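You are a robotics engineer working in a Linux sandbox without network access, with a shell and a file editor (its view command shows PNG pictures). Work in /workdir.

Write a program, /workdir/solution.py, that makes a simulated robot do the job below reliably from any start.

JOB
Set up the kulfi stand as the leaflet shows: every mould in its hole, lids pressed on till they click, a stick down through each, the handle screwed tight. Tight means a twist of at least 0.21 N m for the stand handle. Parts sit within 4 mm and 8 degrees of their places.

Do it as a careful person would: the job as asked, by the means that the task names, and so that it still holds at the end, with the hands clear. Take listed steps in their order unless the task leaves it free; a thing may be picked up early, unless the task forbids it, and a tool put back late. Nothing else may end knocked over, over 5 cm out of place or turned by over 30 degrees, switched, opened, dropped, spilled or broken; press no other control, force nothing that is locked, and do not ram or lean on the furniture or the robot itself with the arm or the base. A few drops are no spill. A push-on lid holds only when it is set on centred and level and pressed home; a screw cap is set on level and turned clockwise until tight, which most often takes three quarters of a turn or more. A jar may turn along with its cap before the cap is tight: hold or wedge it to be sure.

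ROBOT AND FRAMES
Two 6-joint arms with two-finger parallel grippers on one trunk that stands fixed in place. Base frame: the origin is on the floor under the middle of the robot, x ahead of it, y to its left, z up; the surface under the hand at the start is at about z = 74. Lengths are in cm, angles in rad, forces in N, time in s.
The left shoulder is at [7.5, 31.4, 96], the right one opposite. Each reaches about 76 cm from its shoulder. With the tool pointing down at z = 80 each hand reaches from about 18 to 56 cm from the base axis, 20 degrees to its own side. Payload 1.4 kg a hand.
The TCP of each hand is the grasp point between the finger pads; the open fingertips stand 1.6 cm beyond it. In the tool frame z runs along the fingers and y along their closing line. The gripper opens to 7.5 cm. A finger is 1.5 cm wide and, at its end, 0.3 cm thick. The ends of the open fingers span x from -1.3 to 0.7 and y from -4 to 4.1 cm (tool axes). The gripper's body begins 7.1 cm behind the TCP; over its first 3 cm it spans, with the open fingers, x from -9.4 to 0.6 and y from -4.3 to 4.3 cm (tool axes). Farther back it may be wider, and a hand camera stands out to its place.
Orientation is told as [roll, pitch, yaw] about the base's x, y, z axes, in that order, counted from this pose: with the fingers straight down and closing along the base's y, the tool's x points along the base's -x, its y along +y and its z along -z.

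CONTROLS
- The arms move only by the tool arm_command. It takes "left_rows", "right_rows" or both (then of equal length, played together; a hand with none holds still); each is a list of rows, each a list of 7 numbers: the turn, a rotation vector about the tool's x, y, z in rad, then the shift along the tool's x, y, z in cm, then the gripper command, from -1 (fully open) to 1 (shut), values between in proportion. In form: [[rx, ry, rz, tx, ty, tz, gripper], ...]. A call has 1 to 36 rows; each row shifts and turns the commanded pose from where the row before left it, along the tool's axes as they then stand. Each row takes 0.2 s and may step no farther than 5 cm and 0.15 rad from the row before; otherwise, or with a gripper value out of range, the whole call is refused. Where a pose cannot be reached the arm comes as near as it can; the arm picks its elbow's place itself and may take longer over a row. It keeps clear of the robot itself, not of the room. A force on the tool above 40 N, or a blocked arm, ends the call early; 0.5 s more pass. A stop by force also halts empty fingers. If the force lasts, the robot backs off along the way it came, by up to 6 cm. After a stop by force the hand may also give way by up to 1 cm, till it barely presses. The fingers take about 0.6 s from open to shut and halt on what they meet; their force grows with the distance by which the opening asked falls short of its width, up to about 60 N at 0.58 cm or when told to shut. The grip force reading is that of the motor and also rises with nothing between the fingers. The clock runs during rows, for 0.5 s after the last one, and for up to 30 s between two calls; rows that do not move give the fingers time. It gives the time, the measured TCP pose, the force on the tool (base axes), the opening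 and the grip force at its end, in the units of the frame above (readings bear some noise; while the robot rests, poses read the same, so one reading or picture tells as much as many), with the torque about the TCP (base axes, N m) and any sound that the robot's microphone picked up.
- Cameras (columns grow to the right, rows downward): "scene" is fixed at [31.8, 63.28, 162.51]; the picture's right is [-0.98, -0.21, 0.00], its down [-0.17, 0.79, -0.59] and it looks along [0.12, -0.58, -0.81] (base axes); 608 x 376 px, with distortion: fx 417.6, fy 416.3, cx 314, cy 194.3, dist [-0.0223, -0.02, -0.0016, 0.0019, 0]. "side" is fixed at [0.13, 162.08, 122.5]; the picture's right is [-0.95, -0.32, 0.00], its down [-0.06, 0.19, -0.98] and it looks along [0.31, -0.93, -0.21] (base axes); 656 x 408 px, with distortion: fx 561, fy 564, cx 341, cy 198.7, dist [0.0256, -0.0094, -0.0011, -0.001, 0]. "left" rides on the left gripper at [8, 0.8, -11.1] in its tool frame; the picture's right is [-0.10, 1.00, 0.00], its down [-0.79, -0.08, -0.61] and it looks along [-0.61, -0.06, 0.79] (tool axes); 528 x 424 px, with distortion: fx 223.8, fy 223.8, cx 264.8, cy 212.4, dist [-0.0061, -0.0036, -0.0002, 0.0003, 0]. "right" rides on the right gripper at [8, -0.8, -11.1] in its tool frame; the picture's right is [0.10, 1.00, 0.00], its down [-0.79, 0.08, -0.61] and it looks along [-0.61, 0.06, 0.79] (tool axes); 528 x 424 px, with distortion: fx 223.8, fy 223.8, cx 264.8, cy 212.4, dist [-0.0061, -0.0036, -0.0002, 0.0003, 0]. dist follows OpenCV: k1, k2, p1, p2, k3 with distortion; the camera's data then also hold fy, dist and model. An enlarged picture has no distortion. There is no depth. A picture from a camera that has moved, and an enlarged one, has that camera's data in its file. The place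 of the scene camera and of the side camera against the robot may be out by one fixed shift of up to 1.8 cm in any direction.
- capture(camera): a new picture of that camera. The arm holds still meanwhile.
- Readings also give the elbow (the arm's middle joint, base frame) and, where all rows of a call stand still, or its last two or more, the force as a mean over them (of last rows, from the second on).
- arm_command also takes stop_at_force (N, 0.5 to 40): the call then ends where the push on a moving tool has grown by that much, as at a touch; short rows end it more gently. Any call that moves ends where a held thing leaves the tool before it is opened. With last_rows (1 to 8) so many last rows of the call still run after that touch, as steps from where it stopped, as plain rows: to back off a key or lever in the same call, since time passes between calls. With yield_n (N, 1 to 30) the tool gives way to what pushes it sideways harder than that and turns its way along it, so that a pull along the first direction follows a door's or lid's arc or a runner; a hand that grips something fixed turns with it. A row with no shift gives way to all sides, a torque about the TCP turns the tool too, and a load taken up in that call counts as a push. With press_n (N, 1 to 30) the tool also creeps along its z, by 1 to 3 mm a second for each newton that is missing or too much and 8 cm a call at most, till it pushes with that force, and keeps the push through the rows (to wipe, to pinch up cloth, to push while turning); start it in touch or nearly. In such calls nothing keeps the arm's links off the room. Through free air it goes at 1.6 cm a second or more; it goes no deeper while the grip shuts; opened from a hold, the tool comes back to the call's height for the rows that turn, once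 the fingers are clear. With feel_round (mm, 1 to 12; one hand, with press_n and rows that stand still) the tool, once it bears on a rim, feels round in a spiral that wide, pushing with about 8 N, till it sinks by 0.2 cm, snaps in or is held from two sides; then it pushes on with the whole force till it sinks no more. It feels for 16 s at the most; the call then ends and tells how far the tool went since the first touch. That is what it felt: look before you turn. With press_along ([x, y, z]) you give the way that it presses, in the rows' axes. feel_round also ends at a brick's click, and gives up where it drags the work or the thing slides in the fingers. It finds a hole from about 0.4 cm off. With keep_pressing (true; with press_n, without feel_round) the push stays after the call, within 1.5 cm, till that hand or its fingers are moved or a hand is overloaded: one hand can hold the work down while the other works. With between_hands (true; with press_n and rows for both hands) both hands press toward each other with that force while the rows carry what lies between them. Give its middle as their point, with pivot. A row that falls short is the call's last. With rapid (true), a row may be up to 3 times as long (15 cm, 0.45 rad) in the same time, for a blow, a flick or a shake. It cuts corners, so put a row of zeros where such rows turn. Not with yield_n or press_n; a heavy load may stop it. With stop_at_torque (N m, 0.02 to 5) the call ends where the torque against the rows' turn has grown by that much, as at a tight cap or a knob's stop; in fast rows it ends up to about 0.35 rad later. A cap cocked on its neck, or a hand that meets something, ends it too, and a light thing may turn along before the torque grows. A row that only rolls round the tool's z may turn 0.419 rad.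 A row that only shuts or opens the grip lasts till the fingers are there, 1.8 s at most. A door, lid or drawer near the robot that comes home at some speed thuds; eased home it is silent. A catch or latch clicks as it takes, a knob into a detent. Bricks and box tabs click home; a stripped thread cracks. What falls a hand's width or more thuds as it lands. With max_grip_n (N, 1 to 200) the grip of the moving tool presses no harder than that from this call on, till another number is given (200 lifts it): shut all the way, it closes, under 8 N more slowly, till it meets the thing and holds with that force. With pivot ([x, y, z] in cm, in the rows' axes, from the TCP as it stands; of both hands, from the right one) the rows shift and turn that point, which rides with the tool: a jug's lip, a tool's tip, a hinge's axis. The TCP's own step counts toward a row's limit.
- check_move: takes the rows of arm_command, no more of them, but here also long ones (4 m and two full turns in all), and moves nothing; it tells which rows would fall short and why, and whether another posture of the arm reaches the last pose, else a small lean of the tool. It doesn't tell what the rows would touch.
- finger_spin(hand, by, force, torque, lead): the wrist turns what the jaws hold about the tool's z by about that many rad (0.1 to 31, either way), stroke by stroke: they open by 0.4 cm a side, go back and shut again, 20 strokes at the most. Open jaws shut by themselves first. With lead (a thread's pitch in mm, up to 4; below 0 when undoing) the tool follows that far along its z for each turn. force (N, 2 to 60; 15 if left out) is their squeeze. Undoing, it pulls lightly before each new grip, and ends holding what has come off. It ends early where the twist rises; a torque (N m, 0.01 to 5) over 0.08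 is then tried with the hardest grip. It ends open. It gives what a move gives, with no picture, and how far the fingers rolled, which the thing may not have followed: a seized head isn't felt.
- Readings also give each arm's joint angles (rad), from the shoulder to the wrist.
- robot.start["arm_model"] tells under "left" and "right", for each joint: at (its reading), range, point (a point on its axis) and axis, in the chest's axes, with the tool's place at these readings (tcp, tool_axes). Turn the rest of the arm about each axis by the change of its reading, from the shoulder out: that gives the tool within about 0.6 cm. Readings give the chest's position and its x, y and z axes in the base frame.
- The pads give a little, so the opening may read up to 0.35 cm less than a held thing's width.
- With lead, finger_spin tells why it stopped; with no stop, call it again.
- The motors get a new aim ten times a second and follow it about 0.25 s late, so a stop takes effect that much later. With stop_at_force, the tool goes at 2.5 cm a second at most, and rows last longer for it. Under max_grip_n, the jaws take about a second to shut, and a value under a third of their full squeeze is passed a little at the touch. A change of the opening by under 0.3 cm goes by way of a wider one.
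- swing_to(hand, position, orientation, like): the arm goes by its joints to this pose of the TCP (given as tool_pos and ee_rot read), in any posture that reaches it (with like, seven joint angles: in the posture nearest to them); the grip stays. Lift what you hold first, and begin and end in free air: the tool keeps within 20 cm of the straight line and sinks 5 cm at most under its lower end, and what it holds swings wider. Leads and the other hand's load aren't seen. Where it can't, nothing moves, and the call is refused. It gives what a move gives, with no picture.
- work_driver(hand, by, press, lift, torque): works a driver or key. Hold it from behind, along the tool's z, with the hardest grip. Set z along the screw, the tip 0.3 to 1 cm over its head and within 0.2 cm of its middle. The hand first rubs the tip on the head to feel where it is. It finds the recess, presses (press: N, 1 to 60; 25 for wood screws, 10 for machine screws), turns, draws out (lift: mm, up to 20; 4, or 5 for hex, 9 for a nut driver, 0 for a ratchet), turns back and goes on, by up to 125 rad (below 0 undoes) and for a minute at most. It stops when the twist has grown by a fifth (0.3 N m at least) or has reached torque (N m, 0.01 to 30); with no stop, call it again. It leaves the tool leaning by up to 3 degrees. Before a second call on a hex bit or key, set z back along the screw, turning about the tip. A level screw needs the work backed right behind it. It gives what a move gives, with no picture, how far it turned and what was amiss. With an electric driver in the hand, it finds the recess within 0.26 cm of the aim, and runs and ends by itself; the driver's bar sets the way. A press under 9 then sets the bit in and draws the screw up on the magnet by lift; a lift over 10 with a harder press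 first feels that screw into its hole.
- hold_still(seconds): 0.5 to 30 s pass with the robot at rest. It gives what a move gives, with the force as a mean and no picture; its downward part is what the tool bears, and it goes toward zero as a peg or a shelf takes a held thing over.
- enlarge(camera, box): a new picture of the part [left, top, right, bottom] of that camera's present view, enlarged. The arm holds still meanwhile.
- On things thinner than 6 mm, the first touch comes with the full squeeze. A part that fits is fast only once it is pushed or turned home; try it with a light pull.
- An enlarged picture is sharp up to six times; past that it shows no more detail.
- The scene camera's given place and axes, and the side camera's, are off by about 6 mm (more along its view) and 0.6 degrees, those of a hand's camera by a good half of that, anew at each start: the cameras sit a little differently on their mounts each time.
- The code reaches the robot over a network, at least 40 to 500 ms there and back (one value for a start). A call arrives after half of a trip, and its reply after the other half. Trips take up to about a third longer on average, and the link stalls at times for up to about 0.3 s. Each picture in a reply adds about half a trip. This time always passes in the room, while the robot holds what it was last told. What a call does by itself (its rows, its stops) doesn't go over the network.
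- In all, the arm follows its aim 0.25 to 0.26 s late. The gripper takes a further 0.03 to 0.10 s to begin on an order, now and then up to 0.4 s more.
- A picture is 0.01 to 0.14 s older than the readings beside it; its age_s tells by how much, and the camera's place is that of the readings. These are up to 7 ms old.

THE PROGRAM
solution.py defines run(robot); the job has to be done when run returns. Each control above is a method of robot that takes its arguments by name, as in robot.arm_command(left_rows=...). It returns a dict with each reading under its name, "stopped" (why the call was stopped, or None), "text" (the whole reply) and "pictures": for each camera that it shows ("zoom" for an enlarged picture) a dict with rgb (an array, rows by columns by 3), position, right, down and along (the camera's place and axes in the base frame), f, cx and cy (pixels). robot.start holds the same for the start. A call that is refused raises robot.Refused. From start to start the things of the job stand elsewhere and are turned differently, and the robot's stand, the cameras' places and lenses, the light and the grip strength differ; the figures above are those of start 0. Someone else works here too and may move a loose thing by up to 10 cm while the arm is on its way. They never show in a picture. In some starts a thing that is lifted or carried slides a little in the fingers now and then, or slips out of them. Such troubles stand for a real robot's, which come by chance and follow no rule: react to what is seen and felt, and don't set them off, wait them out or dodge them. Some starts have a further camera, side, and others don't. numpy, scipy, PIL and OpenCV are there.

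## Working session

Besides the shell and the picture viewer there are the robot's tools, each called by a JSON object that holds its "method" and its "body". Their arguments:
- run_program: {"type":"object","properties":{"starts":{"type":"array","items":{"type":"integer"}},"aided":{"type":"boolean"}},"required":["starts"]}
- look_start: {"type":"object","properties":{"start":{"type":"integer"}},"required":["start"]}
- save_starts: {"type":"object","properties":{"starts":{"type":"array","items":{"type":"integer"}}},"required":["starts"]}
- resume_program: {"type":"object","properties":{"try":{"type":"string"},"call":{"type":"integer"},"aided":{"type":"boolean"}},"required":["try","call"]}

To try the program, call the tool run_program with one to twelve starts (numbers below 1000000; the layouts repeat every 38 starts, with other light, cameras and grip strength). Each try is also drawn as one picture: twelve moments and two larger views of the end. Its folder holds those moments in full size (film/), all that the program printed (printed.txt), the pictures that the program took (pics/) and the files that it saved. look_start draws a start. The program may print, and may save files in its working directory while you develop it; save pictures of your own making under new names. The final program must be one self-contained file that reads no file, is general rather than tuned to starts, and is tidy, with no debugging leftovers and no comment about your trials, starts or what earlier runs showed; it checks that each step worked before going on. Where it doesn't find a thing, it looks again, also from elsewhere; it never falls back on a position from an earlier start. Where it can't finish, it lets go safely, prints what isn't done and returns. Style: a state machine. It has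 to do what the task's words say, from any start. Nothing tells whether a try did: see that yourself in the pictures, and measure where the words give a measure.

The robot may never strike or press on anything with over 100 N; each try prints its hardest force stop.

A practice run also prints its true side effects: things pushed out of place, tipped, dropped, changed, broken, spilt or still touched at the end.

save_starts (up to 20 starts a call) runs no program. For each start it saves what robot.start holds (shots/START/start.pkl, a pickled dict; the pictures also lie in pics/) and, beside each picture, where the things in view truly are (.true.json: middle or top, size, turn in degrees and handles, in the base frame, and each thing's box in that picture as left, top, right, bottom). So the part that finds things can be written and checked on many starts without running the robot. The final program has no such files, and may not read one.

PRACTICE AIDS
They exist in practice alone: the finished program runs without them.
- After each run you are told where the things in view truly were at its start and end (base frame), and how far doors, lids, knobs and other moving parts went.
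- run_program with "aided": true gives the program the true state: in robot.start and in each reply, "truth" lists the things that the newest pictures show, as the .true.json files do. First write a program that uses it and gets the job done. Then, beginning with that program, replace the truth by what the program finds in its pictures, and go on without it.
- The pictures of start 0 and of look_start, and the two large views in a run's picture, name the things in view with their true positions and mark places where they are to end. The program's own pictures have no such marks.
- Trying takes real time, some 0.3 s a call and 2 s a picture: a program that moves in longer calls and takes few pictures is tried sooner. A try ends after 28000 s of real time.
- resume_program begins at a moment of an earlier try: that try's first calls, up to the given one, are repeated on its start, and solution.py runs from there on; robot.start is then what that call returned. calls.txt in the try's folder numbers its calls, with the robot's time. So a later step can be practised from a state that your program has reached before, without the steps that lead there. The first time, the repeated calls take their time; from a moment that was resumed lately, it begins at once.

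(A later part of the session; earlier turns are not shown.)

{"method": "run_program", "body": {"starts": [57,58,59,60,61,62,63,64,65,66,67,68], "aided": true}}

```text
start 57: the program ran to its end; ended at 4009 s after 1150 calls; force stops 0; side effects: kulfi lid3 is still touched; picture: runs/029_start57/film.png
truly, at the start (base frame, cm): kulfi stand middle [50.5, 7.7, 78.1], turned -87.0 degrees; holder plate middle [52.2, -25.2, 76.0], turned -74.0 degrees; kulfi mould middle [36.5, 40.2, 79.6], turned -90.0 degrees; kulfi mould middle [36.5, 32.0, 79.6], turned -90.0 degrees; kulfi mould middle [36.5, 23.8, 79.6], turned -90.0 degrees; kulfi mould middle [45.0, 40.2, 79.6], turned -90.0 degrees; kulfi mould middle [45.0, 32.0, 79.6], turned -90.0 degrees; kulfi mould middle [45.0, 23.8, 79.6], turned -90.0 degrees; bamboo stick middle [54.3, 42.2, 81.7], turned -90.0 degrees; bamboo stick middle [54.7, 38.0, 81.7], turned -90.0 degrees; bamboo stick middle [54.5, 34.0, 81.7], turned -90.0 degrees; bamboo stick middle [54.5, 30.0, 81.7], turned -90.0 degrees; bamboo stick middle [54.3, 26.0, 81.7], turned -90.0 degrees; bamboo stick middle [54.3, 22.2, 81.7], turned -90.0 degrees; mould lid middle [34.1, -8.2, 76.2], turned -88.0 degrees; mould lid middle [34.4, -16.0, 76.2], turned -88.0 degrees
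truly, at the end (base frame, cm): kulfi stand middle [37.4, 6.6, 78.1], turned -88.0 degrees; holder plate middle [37.5, 6.6, 80.0], turned -31.0 degrees; kulfi mould middle [37.4, 0.5, 78.7], turned -100.0 degrees; kulfi mould middle [48.6, 9.8, 78.5], turned -79.0 degrees; kulfi mould middle [42.7, 3.4, 78.7], turned -114.0 degrees; kulfi mould middle [37.7, 12.5, 78.7], turned -174.0 degrees; kulfi mould middle [42.8, 9.4, 78.7], turned 46.0 degrees; kulfi mould middle [32.3, 3.6, 78.7], turned 92.0 degrees; bamboo stick middle [54.3, 42.1, 81.7], turned -90.0 degrees; bamboo stick middle [54.6, 38.0, 81.7], turned -90.0 degrees; bamboo stick middle [54.5, 34.0, 81.7], turned -90.0 degrees; bamboo stick middle [54.5, 30.0, 81.7], turned -90.0 degrees; bamboo stick middle [54.4, 25.9, 81.7], turned -90.0 degrees; bamboo stick middle [54.4, 22.1, 81.7], turned -90.0 degrees; mould lid middle [36.6, -9.8, 76.2], turned -92.0 degrees; mould lid middle [34.4, -16.0, 76.2], turned -88.0 degrees
aim: the plate slipped out of the right hand
aim: the mould slipped out of the left hand
set_down: the mould slipped out of the left hand
pick: the mould is not where it should be
pick: the mould is not where it should be
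pick: the mould is not where it should be
pick_fallen: the mould is not where it should be
pick_fallen: the mould is not where it should be
pick_fallen: the mould is not where it should be
pick_fallen: the mould is not where it should be
pick_fallen: the mould is not where it should be
gave up on mould
aim: the lid slipped out of the right hand
pick_fallen: the lid is not where it should be
pick_fallen: the lid is not where it should be
pick_fallen: the lid is not where it should be
pick_fallen: the lid is not where it should be
insert: the lid has caught on something
give_up: the lid does not come down
not done: the handle is not tight; still to be placed: 0 plate, 1 mould, 6 lid, 6 stick, 1 handle

start 58: the program ran to its end; ended at 3056 s after 949 calls; force stops 0; side effects: none; picture: runs/029_start58/film.png
truly, at the start (base frame, cm): kulfi stand middle [46.2, 7.9, 78.1], turned -96.0 degrees; holder plate middle [51.5, -27.3, 76.0], turned -84.0 degrees; kulfi mould middle [36.5, 40.2, 79.6], turned -90.0 degrees; kulfi mould middle [36.5, 32.0, 79.6], turned -90.0 degrees; kulfi mould middle [36.5, 23.8, 79.6], turned -90.0 degrees; kulfi mould middle [45.0, 40.2, 79.6], turned -90.0 degrees; kulfi mould middle [45.0, 32.0, 79.6], turned -90.0 degrees; kulfi mould middle [45.0, 23.8, 79.6], turned -90.0 degrees; bamboo stick middle [54.3, 42.2, 81.7], turned -90.0 degrees; bamboo stick middle [54.7, 38.0, 81.7], turned -90.0 degrees; bamboo stick middle [54.5, 34.0, 81.7], turned -90.0 degrees; bamboo stick middle [54.5, 30.0, 81.7], turned -90.0 degrees; bamboo stick middle [54.3, 26.0, 81.7], turned -90.0 degrees; bamboo stick middle [54.3, 22.2, 81.7], turned -90.0 degrees; mould lid middle [36.4, -7.4, 76.2], turned -98.0 degrees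; mould lid middle [35.4, -15.1, 76.2], turned -98.0 degrees
truly, at the end (base frame, cm): kulfi stand middle [39.5, 7.4, 78.1], turned -96.0 degrees; holder plate middle [39.4, 7.4, 80.0], turned -39.0 degrees; kulfi mould middle [45.1, 9.5, 78.7], turned -177.0 degrees; kulfi mould middle [43.9, 3.8, 78.8], turned -142.0 degrees; kulfi mould middle [46.0, 15.2, 75.7], turned -124.0 degrees; kulfi mould middle [38.6, 1.4, 78.7], turned -106.0 degrees; kulfi mould middle [45.3, 28.7, 79.6], turned -97.0 degrees; kulfi mould middle [48.3, 17.9, 76.6], turned 70.0 degrees; bamboo stick middle [54.3, 42.1, 81.7], turned -90.0 degrees; bamboo stick middle [54.5, 38.0, 81.7], turned -90.0 degrees; bamboo stick middle [54.5, 34.0, 81.7], turned -90.0 degrees; bamboo stick middle [54.3, 30.2, 81.7], turned -90.0 degrees; bamboo stick middle [54.3, 25.9, 81.7], turned -90.0 degrees; bamboo stick middle [54.5, 22.0, 81.7], turned -91.0 degrees; mould lid middle [36.4, -7.4, 76.2], turned -98.0 degrees; mould lid middle [38.6, 1.4, 83.1], turned 30.0 degrees
insert: the plate has caught on something
aim: the mould slipped out of the left hand
aim: the mould slipped out of the left hand
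pick: the fingers did not close on the mould as they should
pick: the fingers did not close on the mould as they should
pick: the fingers did not close on the mould as they should
pick: the fingers did not get down to the mould
pick: the fingers did not get down to the mould
pick: the fingers did not get down to the mould
gave up on mould
choose: no hand gets at a mould
pick: the fingers did not get down to the mould
pick: the fingers did not get down to the mould
pick: the fingers did not get down to the mould
pick: the fingers did not get down to the mould
pick: the fingers did not get down to the mould
gave up on mould
pick_fallen: the mould is not where it should be
pick: the fingers did not get down to the mould
pick: the fingers did not get down to the mould
pick: the fingers did not get down to the mould
pick: the fingers did not get down to the mould
pick: the fingers did not get down to the mould
gave up on mould
aim: the lid slipped out of the right hand
pick: the fingers did not get down to the stick
pick: the fingers did not get down to the stick
pick: the fingers did not get down to the stick
pick: the fingers did not get down to the stick
pick: the fingers did not get down to the stick
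pick: the fingers did not get down to the stick
gave up on stick
pick: the fingers did not get down to the stick
pick: the fingers did not get down to the stick
pick: the fingers did not get down to the stick
pick: the fingers did not get down to the stick
pick: the fingers did not get down to the stick
pick: the fingers did not get down to the stick
gave up on stick
pick: the fingers did not get down to the stick
pick: the stick is not where it should be
pick: the fingers did not get down to the stick
pick: the fingers did not get down to the stick
pick: the fingers did not get down to the stick
pick: the fingers did not get down to the stick
gave up on stick
aim: the handle slipped out of the right hand

start 59: the program ran to its end; ended at 1140 s after 590 calls; force stops 0; side effects: none; picture: runs/029_start59/film.png
truly, at the start (base frame, cm): kulfi stand middle [49.1, 7.0, 78.1], turned -82.0 degrees; holder plate middle [50.3, -28.6, 76.0], turned -75.0 degrees; kulfi mould middle [36.0, 41.1, 79.6], turned -93.0 degrees; kulfi mould middle [35.5, 33.0, 79.6], turned -93.0 degrees; kulfi mould middle [35.0, 24.8, 79.6], turned -93.0 degrees; kulfi mould middle [44.5, 40.7, 79.6], turned -93.0 degrees; kulfi mould middle [44.0, 32.5, 79.6], turned -93.0 degrees; kulfi mould middle [43.5, 24.3, 79.6], turned -93.0 degrees; bamboo stick middle [53.9, 42.1, 81.7], turned -93.0 degrees; bamboo stick middle [54.0, 37.9, 81.7], turned -93.0 degrees; bamboo stick middle [53.6, 33.9, 81.7], turned -93.0 degrees; bamboo stick middle [53.4, 29.9, 81.7], turned -93.0 degrees; bamboo stick middle [53.0, 25.9, 81.7], turned -93.0 degrees; bamboo stick middle [52.7, 22.1, 81.7], turned -93.0 degrees; mould lid middle [32.4, -11.3, 76.2], turned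 -89.0 degrees; mould lid middle [32.6, -19.1, 76.2], turned -89.0 degrees
truly, at the end (base frame, cm): kulfi stand middle [37.1, 5.8, 78.1], turned -80.0 degrees; holder plate middle [37.1, 5.7, 80.0], turned -24.0 degrees; kulfi mould middle [42.1, 9.2, 78.7], turned 163.0 degrees; kulfi mould middle [37.8, -0.2, 78.7], turned -84.0 degrees; kulfi mould middle [42.7, 3.3, 78.7], turned -120.0 degrees; kulfi mould middle [31.8, 8.2, 78.7], turned 143.0 degrees; kulfi mould middle [36.5, 11.7, 78.7], turned -130.0 degrees; kulfi mould middle [32.3, 2.2, 78.7], turned -132.0 degrees; bamboo stick middle [31.8, 8.3, 81.1], turned -149.0 degrees; bamboo stick middle [36.5, 11.6, 81.1], turned -135.0 degrees; bamboo stick middle [32.2, 2.1, 81.1], turned -147.0 degrees; bamboo stick middle [42.1, 9.1, 81.1], turned -124.0 degrees; bamboo stick middle [37.9, -0.3, 81.1], turned -132.0 degrees; bamboo stick middle [42.8, 3.3, 81.1], turned -120.0 degrees; mould lid middle [31.8, 8.2, 83.1], turned -68.0 degrees; mould lid middle [42.7, 3.3, 83.1], turned -49.0 degrees
aim: the mould slipped out of the left hand
aim: the handle slipped out of the right hand

start 60: the program ran to its end; ended at 2713 s after 1163 calls; force stops 0; side effects: none; picture: runs/029_start60/film.png
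truly, at the start (base frame, cm): kulfi stand middle [49.8, 7.7, 78.1], turned -91.0 degrees; holder plate middle [50.1, -27.1, 76.0], turned -76.0 degrees; kulfi mould middle [34.1, 40.7, 79.6], turned -94.0 degrees; kulfi mould middle [33.6, 32.6, 79.6], turned -94.0 degrees; kulfi mould middle [33.1, 24.4, 79.6], turned -94.0 degrees; kulfi mould middle [42.6, 40.2, 79.6], turned -94.0 degrees; kulfi mould middle [42.1, 32.0, 79.6], turned -94.0 degrees; kulfi mould middle [41.6, 23.8, 79.6], turned -94.0 degrees; bamboo stick middle [52.0, 41.6, 81.7], turned -94.0 degrees; bamboo stick middle [52.1, 37.5, 81.7], turned -94.0 degrees; bamboo stick middle [51.7, 33.4, 81.7], turned -94.0 degrees; bamboo stick middle [51.6, 29.4, 81.7], turned -94.0 degrees; bamboo stick middle [51.0, 25.4, 81.7], turned -94.0 degrees; bamboo stick middle [50.8, 21.6, 81.7], turned -94.0 degrees; mould lid middle [32.8, -9.2, 76.2], turned -90.0 degrees; mould lid middle [32.7, -17.0, 76.2], turned -90.0 degrees
truly, at the end (base frame, cm): kulfi stand middle [37.0, 6.7, 78.1], turned -93.0 degrees; holder plate middle [37.0, 6.7, 80.0], turned -29.0 degrees; kulfi mould middle [42.2, 9.6, 78.7], turned 56.0 degrees; kulfi mould middle [37.1, 0.6, 78.7], turned -93.0 degrees; kulfi mould middle [42.4, 3.7, 78.7], turned -116.0 degrees; kulfi mould middle [31.8, 9.6, 78.8], turned 126.0 degrees; kulfi mould middle [37.0, 12.6, 78.7], turned -165.0 degrees; kulfi mould middle [31.9, 3.7, 78.7], turned -130.0 degrees; bamboo stick middle [32.0, 9.2, 81.1], turned -146.0 degrees; bamboo stick middle [37.0, 12.5, 81.1], turned -133.0 degrees; bamboo stick middle [32.0, 3.7, 81.1], turned -148.0 degrees; bamboo stick middle [42.1, 9.5, 81.1], turned -123.0 degrees; bamboo stick middle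 [37.1, 0.6, 81.1], turned -131.0 degrees; bamboo stick middle [42.3, 3.7, 81.1], turned -119.0 degrees; mould lid middle [31.9, 9.2, 83.2], turned -76.0 degrees; mould lid middle [42.2, 3.8, 83.1], turned -53.0 degrees
aim: the mould slipped out of the left hand
aim: the mould slipped out of the left hand
aim: the handle slipped out of the right hand
pick_fallen: the handle is not where it should be
pick_fallen: the handle is not where it should be
pick: the handle is not where it should be
pick: the handle is not where it should be
search: a handle is nowhere to be seen
not done: the handle is not tight; still to be placed: 0 plate, 0 mould, 0 lid, 0 stick, 1 handle

start 61: the program ran to its end; ended at 5316 s after 1642 calls; force stops 0; side effects: none; picture: runs/029_start61/film.png
truly, at the start (base frame, cm): kulfi stand middle [50.3, 5.3, 78.1], turned -96.0 degrees; holder plate middle [53.8, -28.4, 76.0], turned -80.0 degrees; kulfi mould middle [36.5, 40.2, 79.6], turned -90.0 degrees; kulfi mould middle [36.5, 32.0, 79.6], turned -90.0 degrees; kulfi mould middle [36.5, 23.8, 79.6], turned -90.0 degrees; kulfi mould middle [45.0, 40.2, 79.6], turned -90.0 degrees; kulfi mould middle [45.0, 32.0, 79.6], turned -90.0 degrees; kulfi mould middle [45.0, 23.8, 79.6], turned -90.0 degrees; bamboo stick middle [54.3, 42.2, 81.7], turned -90.0 degrees; bamboo stick middle [54.7, 38.0, 81.7], turned -90.0 degrees; bamboo stick middle [54.5, 34.0, 81.7], turned -90.0 degrees; bamboo stick middle [54.5, 30.0, 81.7], turned -90.0 degrees; bamboo stick middle [54.3, 26.0, 81.7], turned -90.0 degrees; bamboo stick middle [54.3, 22.2, 81.7], turned -90.0 degrees; mould lid middle [37.4, -9.7, 76.2], turned -94.0 degrees; mould lid middle [36.9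, -17.4, 76.2], turned -94.0 degrees
truly, at the end (base frame, cm): kulfi stand middle [39.7, 4.5, 78.1], turned -95.0 degrees; holder plate middle [39.7, 4.5, 80.0], turned -74.0 degrees; kulfi mould middle [41.5, -1.2, 78.7], turned -86.0 degrees; kulfi mould middle [45.5, 3.1, 78.7], turned -127.0 degrees; kulfi mould middle [41.1, 15.5, 78.5], turned -123.0 degrees; kulfi mould middle [37.9, 10.2, 78.7], turned -137.0 degrees; kulfi mould middle [43.9, 8.8, 78.7], turned -149.0 degrees; kulfi mould middle [35.5, 0.1, 78.7], turned -115.0 degrees; bamboo stick middle [54.3, 42.2, 81.7], turned -90.0 degrees; bamboo stick middle [38.0, 10.2, 81.1], turned -134.0 degrees; bamboo stick middle [35.6, 0.1, 81.1], turned -140.0 degrees; bamboo stick middle [43.7, 8.9, 81.1], turned -113.0 degrees; bamboo stick middle [41.5, -1.3, 81.1], turned -127.0 degrees; bamboo stick middle [45.6, 3.1, 81.1], turned -113.0 degrees; mould lid middle [41.5, -1.2, 83.1], turned -108.0 degrees; mould lid middle [37.9, 10.2, 83.1], turned -94.0 degrees
aim: the plate slipped out of the right hand
aim: the right hand cannot reach [39.5  5.8 85.6]
aim: the mould slipped out of the left hand
search: a mould is nowhere to be seen
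pick_fallen: the mould is not where it should be
search: a mould is nowhere to be seen
insert: the mould has caught on something
aim: the stand is not where it was
pick_fallen: the mould is not where it should be
pick_fallen: the fingers did not close on the mould as they should
pick_fallen: the fingers did not close on the mould as they should
search: a mould is nowhere to be seen
search: a mould is nowhere to be seen
pick_fallen: the mould is not where it should be
gave up on mould
aim: the handle slipped out of the right hand

start 62: the program ran to its end; ended at 230 s after 117 calls; force stops 0; side effects: kulfi holder is still touched; picture: runs/029_start62/film.png
truly, at the start (base frame, cm): kulfi stand middle [48.6, 6.5, 78.1], turned -85.0 degrees; holder plate middle [52.0, -26.9, 76.0], turned -72.0 degrees; kulfi mould middle [35.0, 39.8, 79.6], turned -87.0 degrees; kulfi mould middle [35.3, 31.6, 79.6], turned -87.0 degrees; kulfi mould middle [35.7, 23.4, 79.6], turned -87.0 degrees; kulfi mould middle [43.4, 40.2, 79.6], turned -87.0 degrees; kulfi mould middle [43.8, 32.0, 79.6], turned -87.0 degrees; kulfi mould middle [44.2, 23.8, 79.6], turned -87.0 degrees; bamboo stick middle [52.7, 42.6, 81.7], turned -87.0 degrees; bamboo stick middle [53.1, 38.4, 81.7], turned -87.0 degrees; bamboo stick middle [53.2, 34.4, 81.7], turned -87.0 degrees; bamboo stick middle [53.4, 30.5, 81.7], turned -87.0 degrees; bamboo stick middle [53.6, 26.5, 81.7], turned -87.0 degrees; bamboo stick middle [53.6, 22.6, 81.7], turned -87.0 degrees; mould lid middle [33.2, -10.6, 76.2], turned -86.0 degrees; mould lid middle [33.8, -18.4, 76.2], turned -86.0 degrees
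truly, at the end (base frame, cm): kulfi stand middle [32.7, 8.1, 78.1], turned -86.0 degrees; holder plate middle [26.6, 30.8, 99.5], turned 2.0 degrees; kulfi mould middle [35.0, 39.8, 79.6], turned -87.0 degrees; kulfi mould middle [35.3, 31.6, 79.6], turned -87.0 degrees; kulfi mould middle [35.7, 23.4, 79.6], turned -87.0 degrees; kulfi mould middle [43.4, 40.2, 79.6], turned -87.0 degrees; kulfi mould middle [43.8, 32.0, 79.6], turned -87.0 degrees; kulfi mould middle [44.2, 23.8, 79.6], turned -87.0 degrees; bamboo stick middle [52.7, 42.6, 81.7], turned -87.0 degrees; bamboo stick middle [53.1, 38.4, 81.7], turned -87.0 degrees; bamboo stick middle [53.2, 34.4, 81.7], turned -87.0 degrees; bamboo stick middle [53.4, 30.5, 81.7], turned -87.0 degrees; bamboo stick middle [53.6, 26.5, 81.7], turned -87.0 degrees; bamboo stick middle [53.6, 22.6, 81.7], turned -87.0 degrees; mould lid middle [33.2, -10.6, 76.2], turned -86.0 degrees; mould lid middle [33.8, -18.4, 76.2], turned -86.0 degrees
aim: the plate slipped out of the right hand
aim: the stand is not where it was
aim: the plate is not where it should be
aim: the plate is not where it should be
aim: the plate is not where it should be
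aim: the plate is not where it should be
give_up: the plate does not come down
not done: the handle is not tight; still to be placed: 1 plate, 6 mould, 6 lid, 6 stick, 1 handle

start 63: the program ran to its end; ended at 3866 s after 1206 calls; force stops 0; side effects: kulfi mould5 on the floor; picture: runs/029_start63/film.png
truly, at the start (base frame, cm): kulfi stand middle [49.7, 2.7, 78.1], turned -89.0 degrees; holder plate middle [56.3, -29.3, 76.0], turned -75.0 degrees; kulfi mould middle [36.5, 40.2, 79.6], turned -90.0 degrees; kulfi mould middle [36.5, 32.0, 79.6], turned -90.0 degrees; kulfi mould middle [36.5, 23.8, 79.6], turned -90.0 degrees; kulfi mould middle [45.0, 40.2, 79.6], turned -90.0 degrees; kulfi mould middle [45.0, 32.0, 79.6], turned -90.0 degrees; kulfi mould middle [45.0, 23.8, 79.6], turned -90.0 degrees; bamboo stick middle [54.3, 42.2, 81.7], turned -90.0 degrees; bamboo stick middle [54.7, 38.0, 81.7], turned -90.0 degrees; bamboo stick middle [54.5, 34.0, 81.7], turned -90.0 degrees; bamboo stick middle [54.5, 30.0, 81.7], turned -90.0 degrees; bamboo stick middle [54.3, 26.0, 81.7], turned -90.0 degrees; bamboo stick middle [54.3, 22.2, 81.7], turned -90.0 degrees; mould lid middle [38.7, -11.7, 76.2], turned -89.0 degrees; mould lid middle [38.7, -19.5, 76.2], turned -89.0 degrees
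truly, at the end (base frame, cm): kulfi stand middle [38.9, 4.8, 78.1], turned -89.0 degrees; holder plate middle [38.9, 4.8, 80.0], turned -28.0 degrees; kulfi mould middle [43.9, 7.9, 78.7], turned -92.0 degrees; kulfi mould middle [44.1, 1.9, 78.7], turned -130.0 degrees; kulfi mould middle [39.2, -1.2, 78.7], turned -27.0 degrees; kulfi mould middle [38.8, 10.7, 78.7], turned -121.0 degrees; kulfi mould middle [33.8, 1.7, 78.7], turned -138.0 degrees; kulfi mould middle [34.9, 23.6, 1.8], turned -46.0 degrees; bamboo stick middle [54.3, 42.2, 81.7], turned -90.0 degrees; bamboo stick middle [38.8, 10.6, 81.1], turned -134.0 degrees; bamboo stick middle [33.7, 1.6, 81.1], turned -140.0 degrees; bamboo stick middle [44.0, 7.8, 81.1], turned -120.0 degrees; bamboo stick middle [39.2, -1.2, 81.1], turned -128.0 degrees; bamboo stick middle [44.2, 1.9, 81.1], turned -116.0 degrees; mould lid middle [39.2, -1.2, 83.1], turned -169.0 degrees; mould lid middle [44.1, 1.9, 83.1], turned -47.0 degrees
aim: the plate slipped out of the right hand
aim: the mould slipped out of the left hand
aim: the mould slipped out of the left hand
aim: the mould slipped out of the left hand
search: a mould is nowhere to be seen
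search: a mould is nowhere to be seen
search: a mould is nowhere to be seen
search: a mould is nowhere to be seen
search: a mould is nowhere to be seen
gave up on mould
aim: the mould slipped out of the left hand
aim: the lid slipped out of the right hand

start 64: the program ran to its end; ended at 1094 s after 566 calls; force stops 0; side effects: kulfi stick5 is still touched; picture: runs/029_start64/film.png
truly, at the start (base frame, cm): kulfi stand middle [48.7, 7.4, 78.1], turned -93.0 degrees; holder plate middle [53.4, -27.7, 76.0], turned -83.0 degrees; kulfi mould middle [36.4, 39.6, 79.6], turned -88.0 degrees; kulfi mould middle [36.7, 31.4, 79.6], turned -88.0 degrees; kulfi mould middle [36.9, 23.2, 79.6], turned -88.0 degrees; kulfi mould middle [44.9, 39.9, 79.6], turned -88.0 degrees; kulfi mould middle [45.2, 31.7, 79.6], turned -88.0 degrees; kulfi mould middle [45.4, 23.5, 79.6], turned -88.0 degrees; bamboo stick middle [54.1, 42.1, 81.7], turned -88.0 degrees; bamboo stick middle [54.6, 38.0, 81.7], turned -88.0 degrees; bamboo stick middle [54.6, 34.0, 81.7], turned -88.0 degrees; bamboo stick middle [54.7, 30.0, 81.7], turned -88.0 degrees; bamboo stick middle [54.7, 26.0, 81.7], turned -88.0 degrees; bamboo stick middle [54.8, 22.1, 81.7], turned -88.0 degrees; mould lid middle [38.2, -8.0, 76.2], turned -97.0 degrees; mould lid middle [37.2, -15.7, 76.2], turned -97.0 degrees
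truly, at the end (base frame, cm): kulfi stand middle [39.2, 6.6, 78.1], turned -94.0 degrees; holder plate middle [39.3, 6.6, 80.0], turned -38.0 degrees; kulfi mould middle [38.5, 0.7, 78.7], turned -97.0 degrees; kulfi mould middle [44.0, 2.9, 78.7], turned -129.0 degrees; kulfi mould middle [44.8, 8.8, 78.7], turned -153.0 degrees; kulfi mould middle [34.5, 10.2, 78.7], turned -58.0 degrees; kulfi mould middle [40.2, 12.7, 78.7], turned -68.0 degrees; kulfi mould middle [33.8, 4.3, 78.7], turned -121.0 degrees; bamboo stick middle [54.1, 42.1, 81.7], turned -88.0 degrees; bamboo stick middle [54.6, 38.0, 81.7], turned -88.0 degrees; bamboo stick middle [54.6, 34.0, 81.7], turned -88.0 degrees; bamboo stick middle [54.7, 30.0, 81.7], turned -88.0 degrees; bamboo stick middle [54.7, 26.0, 81.7], turned -88.0 degrees; bamboo stick middle [34.5, -21.9, 96.5], turned -49.0 degrees; mould lid middle [34.5, 10.2, 83.1], turned -50.0 degrees; mould lid middle [44.0, 2.9, 83.1], turned -71.0 degrees
aim: the plate slipped out of the right hand
aim: the mould slipped out of the left hand
aim: the lid slipped out of the right hand
pick_fallen: the lid is not where it should be
pick_fallen: the lid is not where it should be
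pick_fallen: the lid is not where it should be
pick_fallen: the lid is not where it should be
pick_fallen: the lid is not where it should be
gave up on lid
aim: the stick slipped out of the left hand
set_down: the stick does not come down
set_down: the stick does not come down
give_up: the stick does not come down
not done: the handle is not tight; still to be placed: 0 plate, 0 mould, 1 lid, 6 stick, 1 handle

start 65: the program ran to its end; ended at 865 s after 498 calls; force stops 0; side effects: kulfi lid4 is still touched; picture: runs/029_start65/film.png
truly, at the start (base frame, cm): kulfi stand middle [49.7, 7.5, 78.1], turned -89.0 degrees; holder plate middle [52.2, -27.3, 76.0], turned -84.0 degrees; kulfi mould middle [32.9, 39.5, 79.6], turned -88.0 degrees; kulfi mould middle [33.1, 31.3, 79.6], turned -88.0 degrees; kulfi mould middle [33.4, 23.1, 79.6], turned -88.0 degrees; kulfi mould middle [41.4, 39.7, 79.6], turned -88.0 degrees; kulfi mould middle [41.6, 31.5, 79.6], turned -88.0 degrees; kulfi mould middle [41.9, 23.3, 79.6], turned -88.0 degrees; bamboo stick middle [50.7, 41.9, 81.7], turned -88.0 degrees; bamboo stick middle [51.2, 37.8, 81.7], turned -88.0 degrees; bamboo stick middle [51.1, 33.8, 81.7], turned -88.0 degrees; bamboo stick middle [51.2, 29.8, 81.7], turned -88.0 degrees; bamboo stick middle [51.1, 25.8, 81.7], turned -88.0 degrees; bamboo stick middle [51.2, 22.0, 81.7], turned -88.0 degrees; mould lid middle [37.3, -7.5, 76.2], turned -98.0 degrees; mould lid middle [36.2, -15.2, 76.2], turned -98.0 degrees
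truly, at the end (base frame, cm): kulfi stand middle [36.8, 6.9, 78.1], turned -90.0 degrees; holder plate middle [36.9, 6.8, 80.0], turned -44.0 degrees; kulfi mould middle [35.4, 1.0, 78.7], turned -110.0 degrees; kulfi mould middle [41.2, 2.8, 78.7], turned -129.0 degrees; kulfi mould middle [42.6, 8.4, 78.7], turned -155.0 degrees; kulfi mould middle [32.4, 11.1, 78.7], turned -55.0 degrees; kulfi mould middle [38.2, 12.6, 78.7], turned -123.0 degrees; kulfi mould middle [31.1, 5.2, 78.7], turned -122.0 degrees; bamboo stick middle [50.7, 41.9, 81.7], turned -88.0 degrees; bamboo stick middle [51.1, 37.8, 81.7], turned -88.0 degrees; bamboo stick middle [51.1, 33.8, 81.7], turned -88.0 degrees; bamboo stick middle [51.2, 29.8, 81.7], turned -88.0 degrees; bamboo stick middle [51.1, 25.8, 81.7], turned -88.0 degrees; bamboo stick middle [51.2, 22.0, 81.7], turned -88.0 degrees; mould lid middle [41.2, 2.8, 83.1], turned -81.0 degrees; mould lid middle [32.4, 11.1, 83.1], turned -76.0 degrees
pick: the plate is not where it should be
insert: the plate has caught on something
aim: the mould slipped out of the left hand
aim: the mould slipped out of the left hand
aim: the mould slipped out of the left hand
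aim: the lid slipped out of the right hand
set_down: the lid does not come down
set_down: the lid does not come down
give_up: the lid does not come down
not done: the handle is not tight; still to be placed: 0 plate, 0 mould, 2 lid, 6 stick, 1 handle

start 66: the program ran to its end; ended at 2275 s after 1084 calls; force stops 0; side effects: none; picture: runs/029_start66/film.png
truly, at the start (base frame, cm): kulfi stand middle [48.1, 8.6, 78.1], turned -90.0 degrees; holder plate middle [53.9, -25.8, 76.0], turned -70.0 degrees; kulfi mould middle [36.6, 40.5, 79.6], turned -88.0 degrees; kulfi mould middle [36.8, 32.3, 79.6], turned -88.0 degrees; kulfi mould middle [37.1, 24.1, 79.6], turned -88.0 degrees; kulfi mould middle [45.1, 40.7, 79.6], turned -88.0 degrees; kulfi mould middle [45.3, 32.5, 79.6], turned -88.0 degrees; kulfi mould middle [45.6, 24.3, 79.6], turned -88.0 degrees; bamboo stick middle [54.3, 43.0, 81.7], turned -88.0 degrees; bamboo stick middle [54.7, 38.8, 81.7], turned -88.0 degrees; bamboo stick middle [54.8, 34.8, 81.7], turned -88.0 degrees; bamboo stick middle [54.9, 30.8, 81.7], turned -88.0 degrees; bamboo stick middle [54.8, 26.8, 81.7], turned -88.0 degrees; bamboo stick middle [54.9, 23.0, 81.7], turned -88.0 degrees; mould lid middle [34.8, -9.9, 76.2], turned -84.0 degrees; mould lid middle [35.6, -17.6, 76.2], turned -84.0 degrees
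truly, at the end (base frame, cm): kulfi stand middle [38.2, 5.8, 78.1], turned -91.0 degrees; holder plate middle [38.2, 5.8, 80.0], turned -23.0 degrees; kulfi mould middle [42.9, 9.4, 78.7], turned -177.0 degrees; kulfi mould middle [43.8, 3.3, 78.9], turned -168.0 degrees; kulfi mould middle [38.9, -0.2, 78.7], turned -61.0 degrees; kulfi mould middle [32.6, 8.1, 78.8], turned 155.0 degrees; kulfi mould middle [33.5, 2.3, 78.7], turned -140.0 degrees; kulfi mould middle [37.4, 11.8, 78.8], turned -166.0 degrees; bamboo stick middle [33.0, 8.4, 81.2], turned -146.0 degrees; bamboo stick middle [37.6, 11.8, 81.2], turned -131.0 degrees; bamboo stick middle [33.4, 2.2, 81.1], turned -143.0 degrees; bamboo stick middle [43.0, 9.3, 81.1], turned -119.0 degrees; bamboo stick middle [39.0, -0.3, 81.1], turned -127.0 degrees; bamboo stick middle [43.3, 3.3, 81.2], turned -105.0 degrees; mould lid middle [33.0, 8.4, 83.2], turned -55.0 degrees; mould lid middle [42.9, 3.4, 83.1], turned -37.0 degrees
aim: the mould slipped out of the left hand
aim: the mould slipped out of the left hand
aim: the stand is not where it was
aim: the handle slipped out of the right hand
pick_fallen: the handle is not where it should be
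search: a handle is nowhere to be seen
pick_fallen: the handle is not where it should be
search: a handle is nowhere to be seen
pick_fallen: the handle is not where it should be
not done: the handle is not tight; still to be placed: 0 plate, 0 mould, 0 lid, 0 stick, 1 handle

start 67: the program ran to its end; ended at 1473 s after 735 calls; force stops 0; side effects: none; picture: runs/029_start67/film.png
truly, at the start (base frame, cm): kulfi stand middle [46.9, 5.0, 78.1], turned -92.0 degrees; holder plate middle [53.4, -27.2, 76.0], turned -75.0 degrees; kulfi mould middle [34.8, 39.2, 79.6], turned -86.0 degrees; kulfi mould middle [35.3, 31.0, 79.6], turned -86.0 degrees; kulfi mould middle [35.9, 22.8, 79.6], turned -86.0 degrees; kulfi mould middle [43.2, 39.8, 79.6], turned -86.0 degrees; kulfi mould middle [43.8, 31.6, 79.6], turned -86.0 degrees; kulfi mould middle [44.4, 23.4, 79.6], turned -86.0 degrees; bamboo stick middle [52.4, 42.4, 81.7], turned -86.0 degrees; bamboo stick middle [52.9, 38.3, 81.7], turned -86.0 degrees; bamboo stick middle [53.1, 34.3, 81.7], turned -86.0 degrees; bamboo stick middle [53.4, 30.3, 81.7], turned -86.0 degrees; bamboo stick middle [53.5, 26.2, 81.7], turned -86.0 degrees; bamboo stick middle [53.8, 22.4, 81.7], turned -86.0 degrees; mould lid middle [35.6, -9.8, 76.2], turned -89.0 degrees; mould lid middle [35.7, -17.6, 76.2], turned -89.0 degrees
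truly, at the end (base frame, cm): kulfi stand middle [38.1, 5.8, 78.1], turned -92.0 degrees; holder plate middle [38.1, 5.7, 80.0], turned -27.0 degrees; kulfi mould middle [32.8, 8.4, 78.7], turned 146.0 degrees; kulfi mould middle [43.5, 3.0, 78.7], turned -123.0 degrees; kulfi mould middle [38.6, -0.3, 78.7], turned -55.0 degrees; kulfi mould middle [33.2, 2.4, 78.7], turned -148.0 degrees; kulfi mould middle [43.1, 9.0, 78.7], turned -158.0 degrees; kulfi mould middle [37.7, 11.7, 78.7], turned -107.0 degrees; bamboo stick middle [32.8, 8.4, 81.1], turned -143.0 degrees; bamboo stick middle [37.7, 11.6, 81.1], turned -150.0 degrees; bamboo stick middle [33.2, 2.3, 81.1], turned -138.0 degrees; bamboo stick middle [43.1, 9.0, 81.1], turned -116.0 degrees; bamboo stick middle [38.5, -0.3, 81.1], turned -121.0 degrees; bamboo stick middle [43.4, 2.9, 81.1], turned -113.0 degrees; mould lid middle [32.8, 8.4, 83.1], turned -73.0 degrees; mould lid middle [43.5, 3.0, 83.1], turned -44.0 degrees
aim: the plate slipped out of the right hand
aim: the handle slipped out of the right hand

start 68: the program ran to its end; ended at 631 s after 386 calls; force stops 0; side effects: kulfi lid1 is still touched; picture: runs/029_start68/film.png
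truly, at the start (base frame, cm): kulfi stand middle [49.4, 5.7, 78.1], turned -94.0 degrees; holder plate middle [54.2, -27.2, 76.0], turned -73.0 degrees; kulfi mould middle [36.7, 40.0, 79.6], turned -91.0 degrees; kulfi mould middle [36.6, 31.8, 79.6], turned -91.0 degrees; kulfi mould middle [36.5, 23.6, 79.6], turned -91.0 degrees; kulfi mould middle [45.2, 39.8, 79.6], turned -91.0 degrees; kulfi mould middle [45.1, 31.6, 79.6], turned -91.0 degrees; kulfi mould middle [45.0, 23.4, 79.6], turned -91.0 degrees; bamboo stick middle [54.5, 41.7, 81.7], turned -91.0 degrees; bamboo stick middle [54.8, 37.5, 81.7], turned -91.0 degrees; bamboo stick middle [54.6, 33.5, 81.7], turned -91.0 degrees; bamboo stick middle [54.5, 29.5, 81.7], turned -91.0 degrees; bamboo stick middle [54.3, 25.5, 81.7], turned -91.0 degrees; bamboo stick middle [54.2, 21.7, 81.7], turned -91.0 degrees; mould lid middle [35.7, -10.5, 76.2], turned -87.0 degrees; mould lid middle [36.2, -18.3, 76.2], turned -87.0 degrees
truly, at the end (base frame, cm): kulfi stand middle [39.1, 5.5, 78.1], turned -94.0 degrees; holder plate middle [39.2, 5.5, 80.0], turned -75.0 degrees; kulfi mould middle [43.4, 9.7, 78.7], turned -168.0 degrees; kulfi mould middle [45.0, 4.0, 78.7], turned -127.0 degrees; kulfi mould middle [40.7, -0.3, 78.7], turned 180.0 degrees; kulfi mould middle [33.4, 7.1, 78.7], turned 153.0 degrees; kulfi mould middle [34.9, 1.2, 78.7], turned -129.0 degrees; kulfi mould middle [37.5, 11.3, 78.7], turned -112.0 degrees; bamboo stick middle [54.5, 41.7, 81.7], turned -91.0 degrees; bamboo stick middle [54.8, 37.5, 81.7], turned -91.0 degrees; bamboo stick middle [54.6, 33.5, 81.7], turned -91.0 degrees; bamboo stick middle [54.5, 29.5, 81.7], turned -91.0 degrees; bamboo stick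 middle [54.3, 25.5, 81.7], turned -91.0 degrees; bamboo stick middle [54.2, 21.7, 81.7], turned -91.0 degrees; mould lid middle [35.7, -10.5, 76.2], turned -87.0 degrees; mould lid middle [30.1, -23.4, 97.7], turned 22.0 degrees
aim: the plate slipped out of the right hand
aim: the lid slipped out of the right hand
pick_fallen: the fingers did not close on the lid as they should
insert: the lid has caught on something
insert: the lid has caught on something
insert: the lid has caught on something
insert: the lid has caught on something
give_up: the lid does not come down
not done: the handle is not tight; still to be placed: 0 plate, 0 mould, 4 lid, 6 stick, 1 handle
```

```bash
cd /workdir; for s in 57 58 59 60; do echo "=== $s"; grep -E "DEV|TROUBLE|found|choose fallen|berth|Traceback" runs/029_start$s/log.txt | cut -c1-170 | head -60; done
```

```text
=== 57
  39  115.0 DEV DROP plate 2 17
  39  115.0 TROUBLE aim the plate slipped out of the right hand
  53  140.8 found plate 0.99 [ 51.59 -23.5   76.01] [-0. -0.  1.] 
  90  222.1 DEV DROP mould 13 21
  90  222.1 TROUBLE aim the mould slipped out of the left hand
 104  247.9 found mould 0.69 [45.95 19.91 77.02] [0.42 0.9  0.11] 
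 104  247.9 choose fallen mould [44.1  15.94 76.55] [0.42 0.9  0.11] left 1 1.0 [  0.  70. 180.]
 110  295.5 berth [52.59 15.34 75.34] [-0.13 -0.99  0.1 ]
 121  317.8 choose fallen mould [52.73 15.23 75.34] [-0.13 -0.99  0.1 ] left 1 1.0 [  0.  70. 180.]
 128  331.4 berth [52.56 15.34 75.34] [-0.13 -0.99  0.1 ]
 129  334.7 TROUBLE set_down the mould slipped out of the left hand
 155  414.5 found mould 0.67 [47.01 29.38 76.93] [0.33 0.94 0.12] 
 206  531.7 TROUBLE pick the mould is not where it should be
 220  558.6 found mould 0.85 [42.37 36.3  77.04] [-0.49  0.86  0.12] 
 220  558.6 choose fallen mould [44.52 32.5  76.53] [-0.49  0.86  0.12] left 0 1.0 [ 0. 45.  0.]
 246  632.8 choose fallen mould [45.61 25.31 76.45] [0.32 0.94 0.13] left 0 1.0 [  0. 120.   0.]
 255  654.4 berth [36.81 27.62 76.54] [0.04 0.99 0.1 ]
 265  670.1 choose fallen mould [36.98 27.61 76.54] [0.04 0.99 0.1 ] left 0 1.0 [ 0. 45.  0.]
 292  717.8 TROUBLE pick the mould is not where it should be
 349  949.1 found mould 0.77 [47.2  48.29 76.4 ] [ 0.15  0.99 -0.06] 
 349  949.1 choose fallen mould [46.53 43.96 76.67] [ 0.15  0.99 -0.06] left 0 1.0 [340.  70.   0.]
 361  999.5 berth [46.  29.  75.2] [0. 0. 1.]
 398 1066.2 TROUBLE pick the mould is not where it should be
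 514 1568.0 found mould 0.43 [28.89  0.08 75.34] [ 0.12 -0.99  0.05] 
 514 1568.0 choose fallen mould [28.37  4.45 75.13] [ 0.12 -0.99  0.05] right 0 1.0 [  0.  55. 180.]
 517 1595.2 TROUBLE pick_fallen the mould is not where it should be
 640 2080.2 found mould 0.47 [28.98 -8.44 74.86] [0.04 0.99 0.1 ] 
 640 2080.2 choose fallen mould [ 28.81 -12.81  74.42] [0.04 0.99 0.1 ] left 0 0.5 [350.  70. 180.]
 643 2120.3 TROUBLE pick_fallen the mould is not where it should be
 757 2585.3 found mould 0.46 [28.77 -8.92 75.15] [0.01 0.99 0.11] 
 757 2585.3 choose fallen mould [ 28.73 -13.3   74.66] [0.01 0.99 0.11] left 0 1.0 [350.  70. 180.]
 760 2621.7 TROUBLE pick_fallen the mould is not where it should be
 874 3103.2 found mould 0.44 [28.93  0.05 75.28] [ 0.11 -0.99  0.05] 
 874 3103.2 choose fallen mould [28.44  4.42 75.07] [ 0.11 -0.99  0.05] right 0 1.0 [  0.  55. 180.]
 877 3143.4 TROUBLE pick_fallen the mould is not where it should be
1000 3643.2 found mould 0.46 [28.93 -7.22 74.85] [0.06 0.99 0.09] 
1000 3643.2 choose fallen mould [ 28.68 -11.59  74.48] [0.06 0.99 0.09] left 0 0.5 [350.  70. 180.]
1003 3681.2 TROUBLE pick_fallen the mould is not where it should be
1003 3681.2 DEV GIVE UP mould
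1013 3707.5 DEV DROP lid 14 19
1013 3707.5 TROUBLE aim the lid slipped out of the right hand
1027 3734.0 found lid 0.78 [56.58  6.5  76.1 ] [0.21 0.13 0.97] 
1027 3734.0 choose fallen lid [56.37  6.37 75.13] [0.21 0.13 0.97] left 0 1.0 [300.  30.   0.]
1030 3753.8 TROUBLE pick_fallen the lid is not where it should be
1045 3783.1 found lid 0.86 [56.52  6.42 76.17] [0.22 0.13 0.97] 
1045 3783.1 choose fallen lid [56.3   6.29 75.21] [0.22 0.13 0.97] left 0 1.0 [300.  30.   0.]
1048 3801.7 TROUBLE pick_fallen the lid is not where it should be
1063 3831.0 found lid 0.87 [56.53  6.39 76.21] [0.23 0.11 0.97] 
1063 3831.0 choose fallen lid [56.3   6.28 75.24] [0.23 0.11 0.97] left 0 1.0 [300.  30.   0.]
1066 3849.4 TROUBLE pick_fallen the lid is not where it should be
1081 3877.3 found lid 0.87 [56.61  6.5  76.05] [0.21 0.14 0.97] 
1081 3877.3 choose fallen lid [56.4   6.36 75.08] [0.21 0.14 0.97] left 0 1.0 [290.  30.   0.]
1084 3895.3 TROUBLE pick_fallen the lid is not where it should be
1096 3917.4 found lid 0.65 [56.29  6.25 75.82] [-0.01 -0.03  1.  ] 
1123 3969.8 TROUBLE insert the lid has caught on something
1146 3999.3 TROUBLE give_up the lid does not come down
=== 58
  54  142.6 TROUBLE insert the plate has caught on something
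 110  248.5 DEV DROP mould 12 20
 110  248.5 TROUBLE aim the mould slipped out of the left hand
 124  276.3 found mould 0.65 [45.15 14.82 75.96] [ 0.78 -0.63  0.03] 
 154  372.2 DEV DROP mould 5 23
 154  372.2 TROUBLE aim the mould slipped out of the left hand
 168  400.2 found mould 0.79 [44.81 40.6  79.62] [0.01 0.   1.  ] 
 195  494.3 TROUBLE pick the fingers did not close on the mould as they should
 209  522.4 found mould 0.74 [44.83 29.22 79.63] [-0.  0.  1.] 
 220  577.7 TROUBLE pick the fingers did not close on the mould as they should
 234  604.8 found mould 0.72 [44.81 29.12 79.64] [0. 0. 1.] 
 245  659.9 TROUBLE pick the fingers did not close on the mould as they should
 259  688.3 found mould 0.74 [45.   29.08 79.63] [0. 0. 1.] 
 262  728.8 TROUBLE pick the fingers did not get down to the mould
 276  757.2 found mould 0.76 [44.99 29.08 79.63] [0.   0.01 1.  ] 
 279  796.3 TROUBLE pick the fingers did not get down to the mould
 293  820.9 found mould 0.74 [44.99 29.08 79.63] [0.   0.01 1.  ] 
 296  861.2 TROUBLE pick the fingers did not get down to the mould
 296  861.2 DEV GIVE UP mould
 296  861.2 TROUBLE choose no hand gets at a mould
 310  891.7 found mould 0.73 [45.   29.07 79.66] [-0. -0.  1.] 
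 313  932.0 TROUBLE pick the fingers did not get down to the mould
 327  956.7 found mould 0.82 [45.01 29.07 79.63] [0.01 0.   1.  ] 
 330  996.7 TROUBLE pick the fingers did not get down to the mould
 344 1023.6 found mould 0.81 [45.01 29.08 79.62] [0.01 0.   1.  ] 
 347 1064.0 TROUBLE pick the fingers did not get down to the mould
 361 1092.2 found mould 0.81 [45.   29.08 79.62] [0.01 0.   1.  ] 
 364 1132.8 TROUBLE pick the fingers did not get down to the mould
 378 1157.6 found mould 0.81 [44.99 29.08 79.62] [0.01 0.   1.  ] 
 381 1198.0 TROUBLE pick the fingers did not get down to the mould
 381 1198.0 DEV GIVE UP mould
 415 1328.0 found mould 0.61 [48.75 18.62 75.93] [ 0.82 -0.57  0.06] 
 415 1328.0 choose fallen mould [45.16 21.15 75.65] [ 0.82 -0.57  0.06] left 1 1.0 [10. 90.  0.]
 418 1370.7 TROUBLE pick_fallen the mould is not where it should be
 433 1399.6 found mould 0.84 [44.98 29.05 79.63] [0.01 0.   1.  ] 
 436 1440.0 TROUBLE pick the fingers did not get down to the mould
 450 1464.0 found mould 0.82 [45.   29.05 79.61] [0.01 0.   1.  ] 
 453 1499.5 TROUBLE pick the fingers did not get down to the mould
 467 1526.7 found mould 0.81 [45.01 29.03 79.61] [ 0.01 -0.    1.  ] 
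 470 1566.2 TROUBLE pick the fingers did not get down to the mould
 484 1594.5 found mould 0.81 [45.02 29.03 79.61] [0.01 0.   1.  ] 
 487 1633.5 TROUBLE pick the fingers did not get down to the mould
 501 1657.8 found mould 0.82 [45.02 29.02 79.61] [0.01 0.   1.  ] 
 504 1692.7 TROUBLE pick the fingers did not get down to the mould
 504 1692.7 DEV GIVE UP mould
 565 1801.0 DEV DROP lid 3 12
 565 1801.0 TROUBLE aim the lid slipped out of the right hand
 579 1829.0 found lid 0.81 [ 36.85 -11.89  76.86] [ 0.03 -0.25  0.97] 
 579 1829.0 choose fallen lid [ 36.82 -11.64  75.89] [ 0.03 -0.25  0.97] right 0 1.0 [ 0. 15.  0.]
 609 1897.6 TROUBLE pick the fingers did not get down to the stick
 623 1921.8 found stick 0.76 [54.26 22.31 81.73] [-0. -0.  1.] 
 626 1962.2 TROUBLE pick the fingers did not get down to the stick
 640 1982.7 found stick 0.76 [54.21 22.33 81.75] [-0. -0.  1.] 
 643 2023.2 TROUBLE pick the fingers did not get down to the stick
 657 2047.8 found stick 0.77 [54.2  22.34 81.75] [-0. -0.  1.] 
 660 2088.3 TROUBLE pick the fingers did not get down to the stick
 674 2112.7 found stick 0.77 [54.19 22.35 81.73] [ 0. -0.  1.] 
 677 2153.4 TROUBLE pick the fingers did not get down to the stick
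 691 2173.7 found stick 0.75 [54.19 22.35 81.74] [-0. -0.  1.] 
 694 2214.2 TROUBLE pick the fingers did not get down to the stick
=== 59
 104  240.7 DEV DROP mould 17 24
 104  240.7 TROUBLE aim the mould slipped out of the left hand
 118  267.0 found mould 0.68 [47.13 14.89 75.23] [ 0.75 -0.65  0.12] 
 118  267.0 choose fallen mould [43.85 17.78 74.7 ] [ 0.75 -0.65  0.12] left 1 1.0 [ 0. 80.  0.]
 130  318.7 berth [33.36 24.67 76.54] [0.15 0.98 0.1 ]
 140  340.8 choose fallen mould [33.37 24.59 76.54] [0.15 0.98 0.1 ] left 0 1.0 [350.  45.   0.]
 533 1002.0 DEV DROP handle 6 18
 533 1002.0 TROUBLE aim the handle slipped out of the right hand
 547 1029.2 found handle 0.73 [52.62  5.22 75.16] [0.43 0.9  0.04] 
 547 1029.2 choose fallen handle [50.57  0.88 74.97] [0.43 0.9  0.04] left 0 1.0 [350.  70. 180.]
 557 1075.6 berth [43.  23.  75.2] [0. 0. 1.]
=== 60
 111  244.7 DEV DROP mould 19 23
 111  244.7 TROUBLE aim the mould slipped out of the left hand
 125  271.1 found mould 0.94 [41.52  9.56 78.9 ] [0.14 0.17 0.97] 
 125  271.1 choose fallen mould [40.89  8.8  74.61] [0.14 0.17 0.97] left 0 1.0 [ 0. 15.  0.]
 180  406.5 DEV DROP mould 7 15
 180  406.5 TROUBLE aim the mould slipped out of the left hand
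 194  433.1 found mould 0.81 [40.11 20.29 76.92] [0.22 0.97 0.13] 
 194  433.1 choose fallen mould [39.13 16.04 76.35] [0.22 0.97 0.13] left 0 1.0 [ 0. 70.  0.]
 201  479.3 berth [40.  23.  75.2] [0. 0. 1.]
 583 1100.5 DEV DROP handle 12 18
 583 1100.5 TROUBLE aim the handle slipped out of the right hand
 705 1466.0 found handle 0.44 [27.74 25.76 74.98] [0.17 0.98 0.12] 
 705 1466.0 choose fallen handle [26.91 21.07 74.4 ] [0.17 0.98 0.12] left 0 1.0 [350.  70.   0.]
 708 1480.9 TROUBLE pick_fallen the handle is not where it should be
 823 1777.7 found handle 0.42 [26.78 27.07 77.29] [0.13 0.99 0.11] 
 823 1777.7 choose fallen handle [26.17 22.34 76.76] [0.13 0.99 0.11] left 0 1.0 [ 0. 45.  0.]
 826 1794.6 TROUBLE pick_fallen the handle is not where it should be
 941 2095.8 found handle 0.44 [ 67.74 -13.17  78.32] [ 0.09 -0.    1.  ] 
 943 2106.6 TROUBLE pick the handle is not where it should be
1048 2398.3 found handle 0.44 [ 67.68 -13.12  78.31] [0.08 0.02 1.  ] 
1051 2417.1 TROUBLE pick the handle is not where it should be
1156 2693.8 TROUBLE search a handle is nowhere to be seen
```

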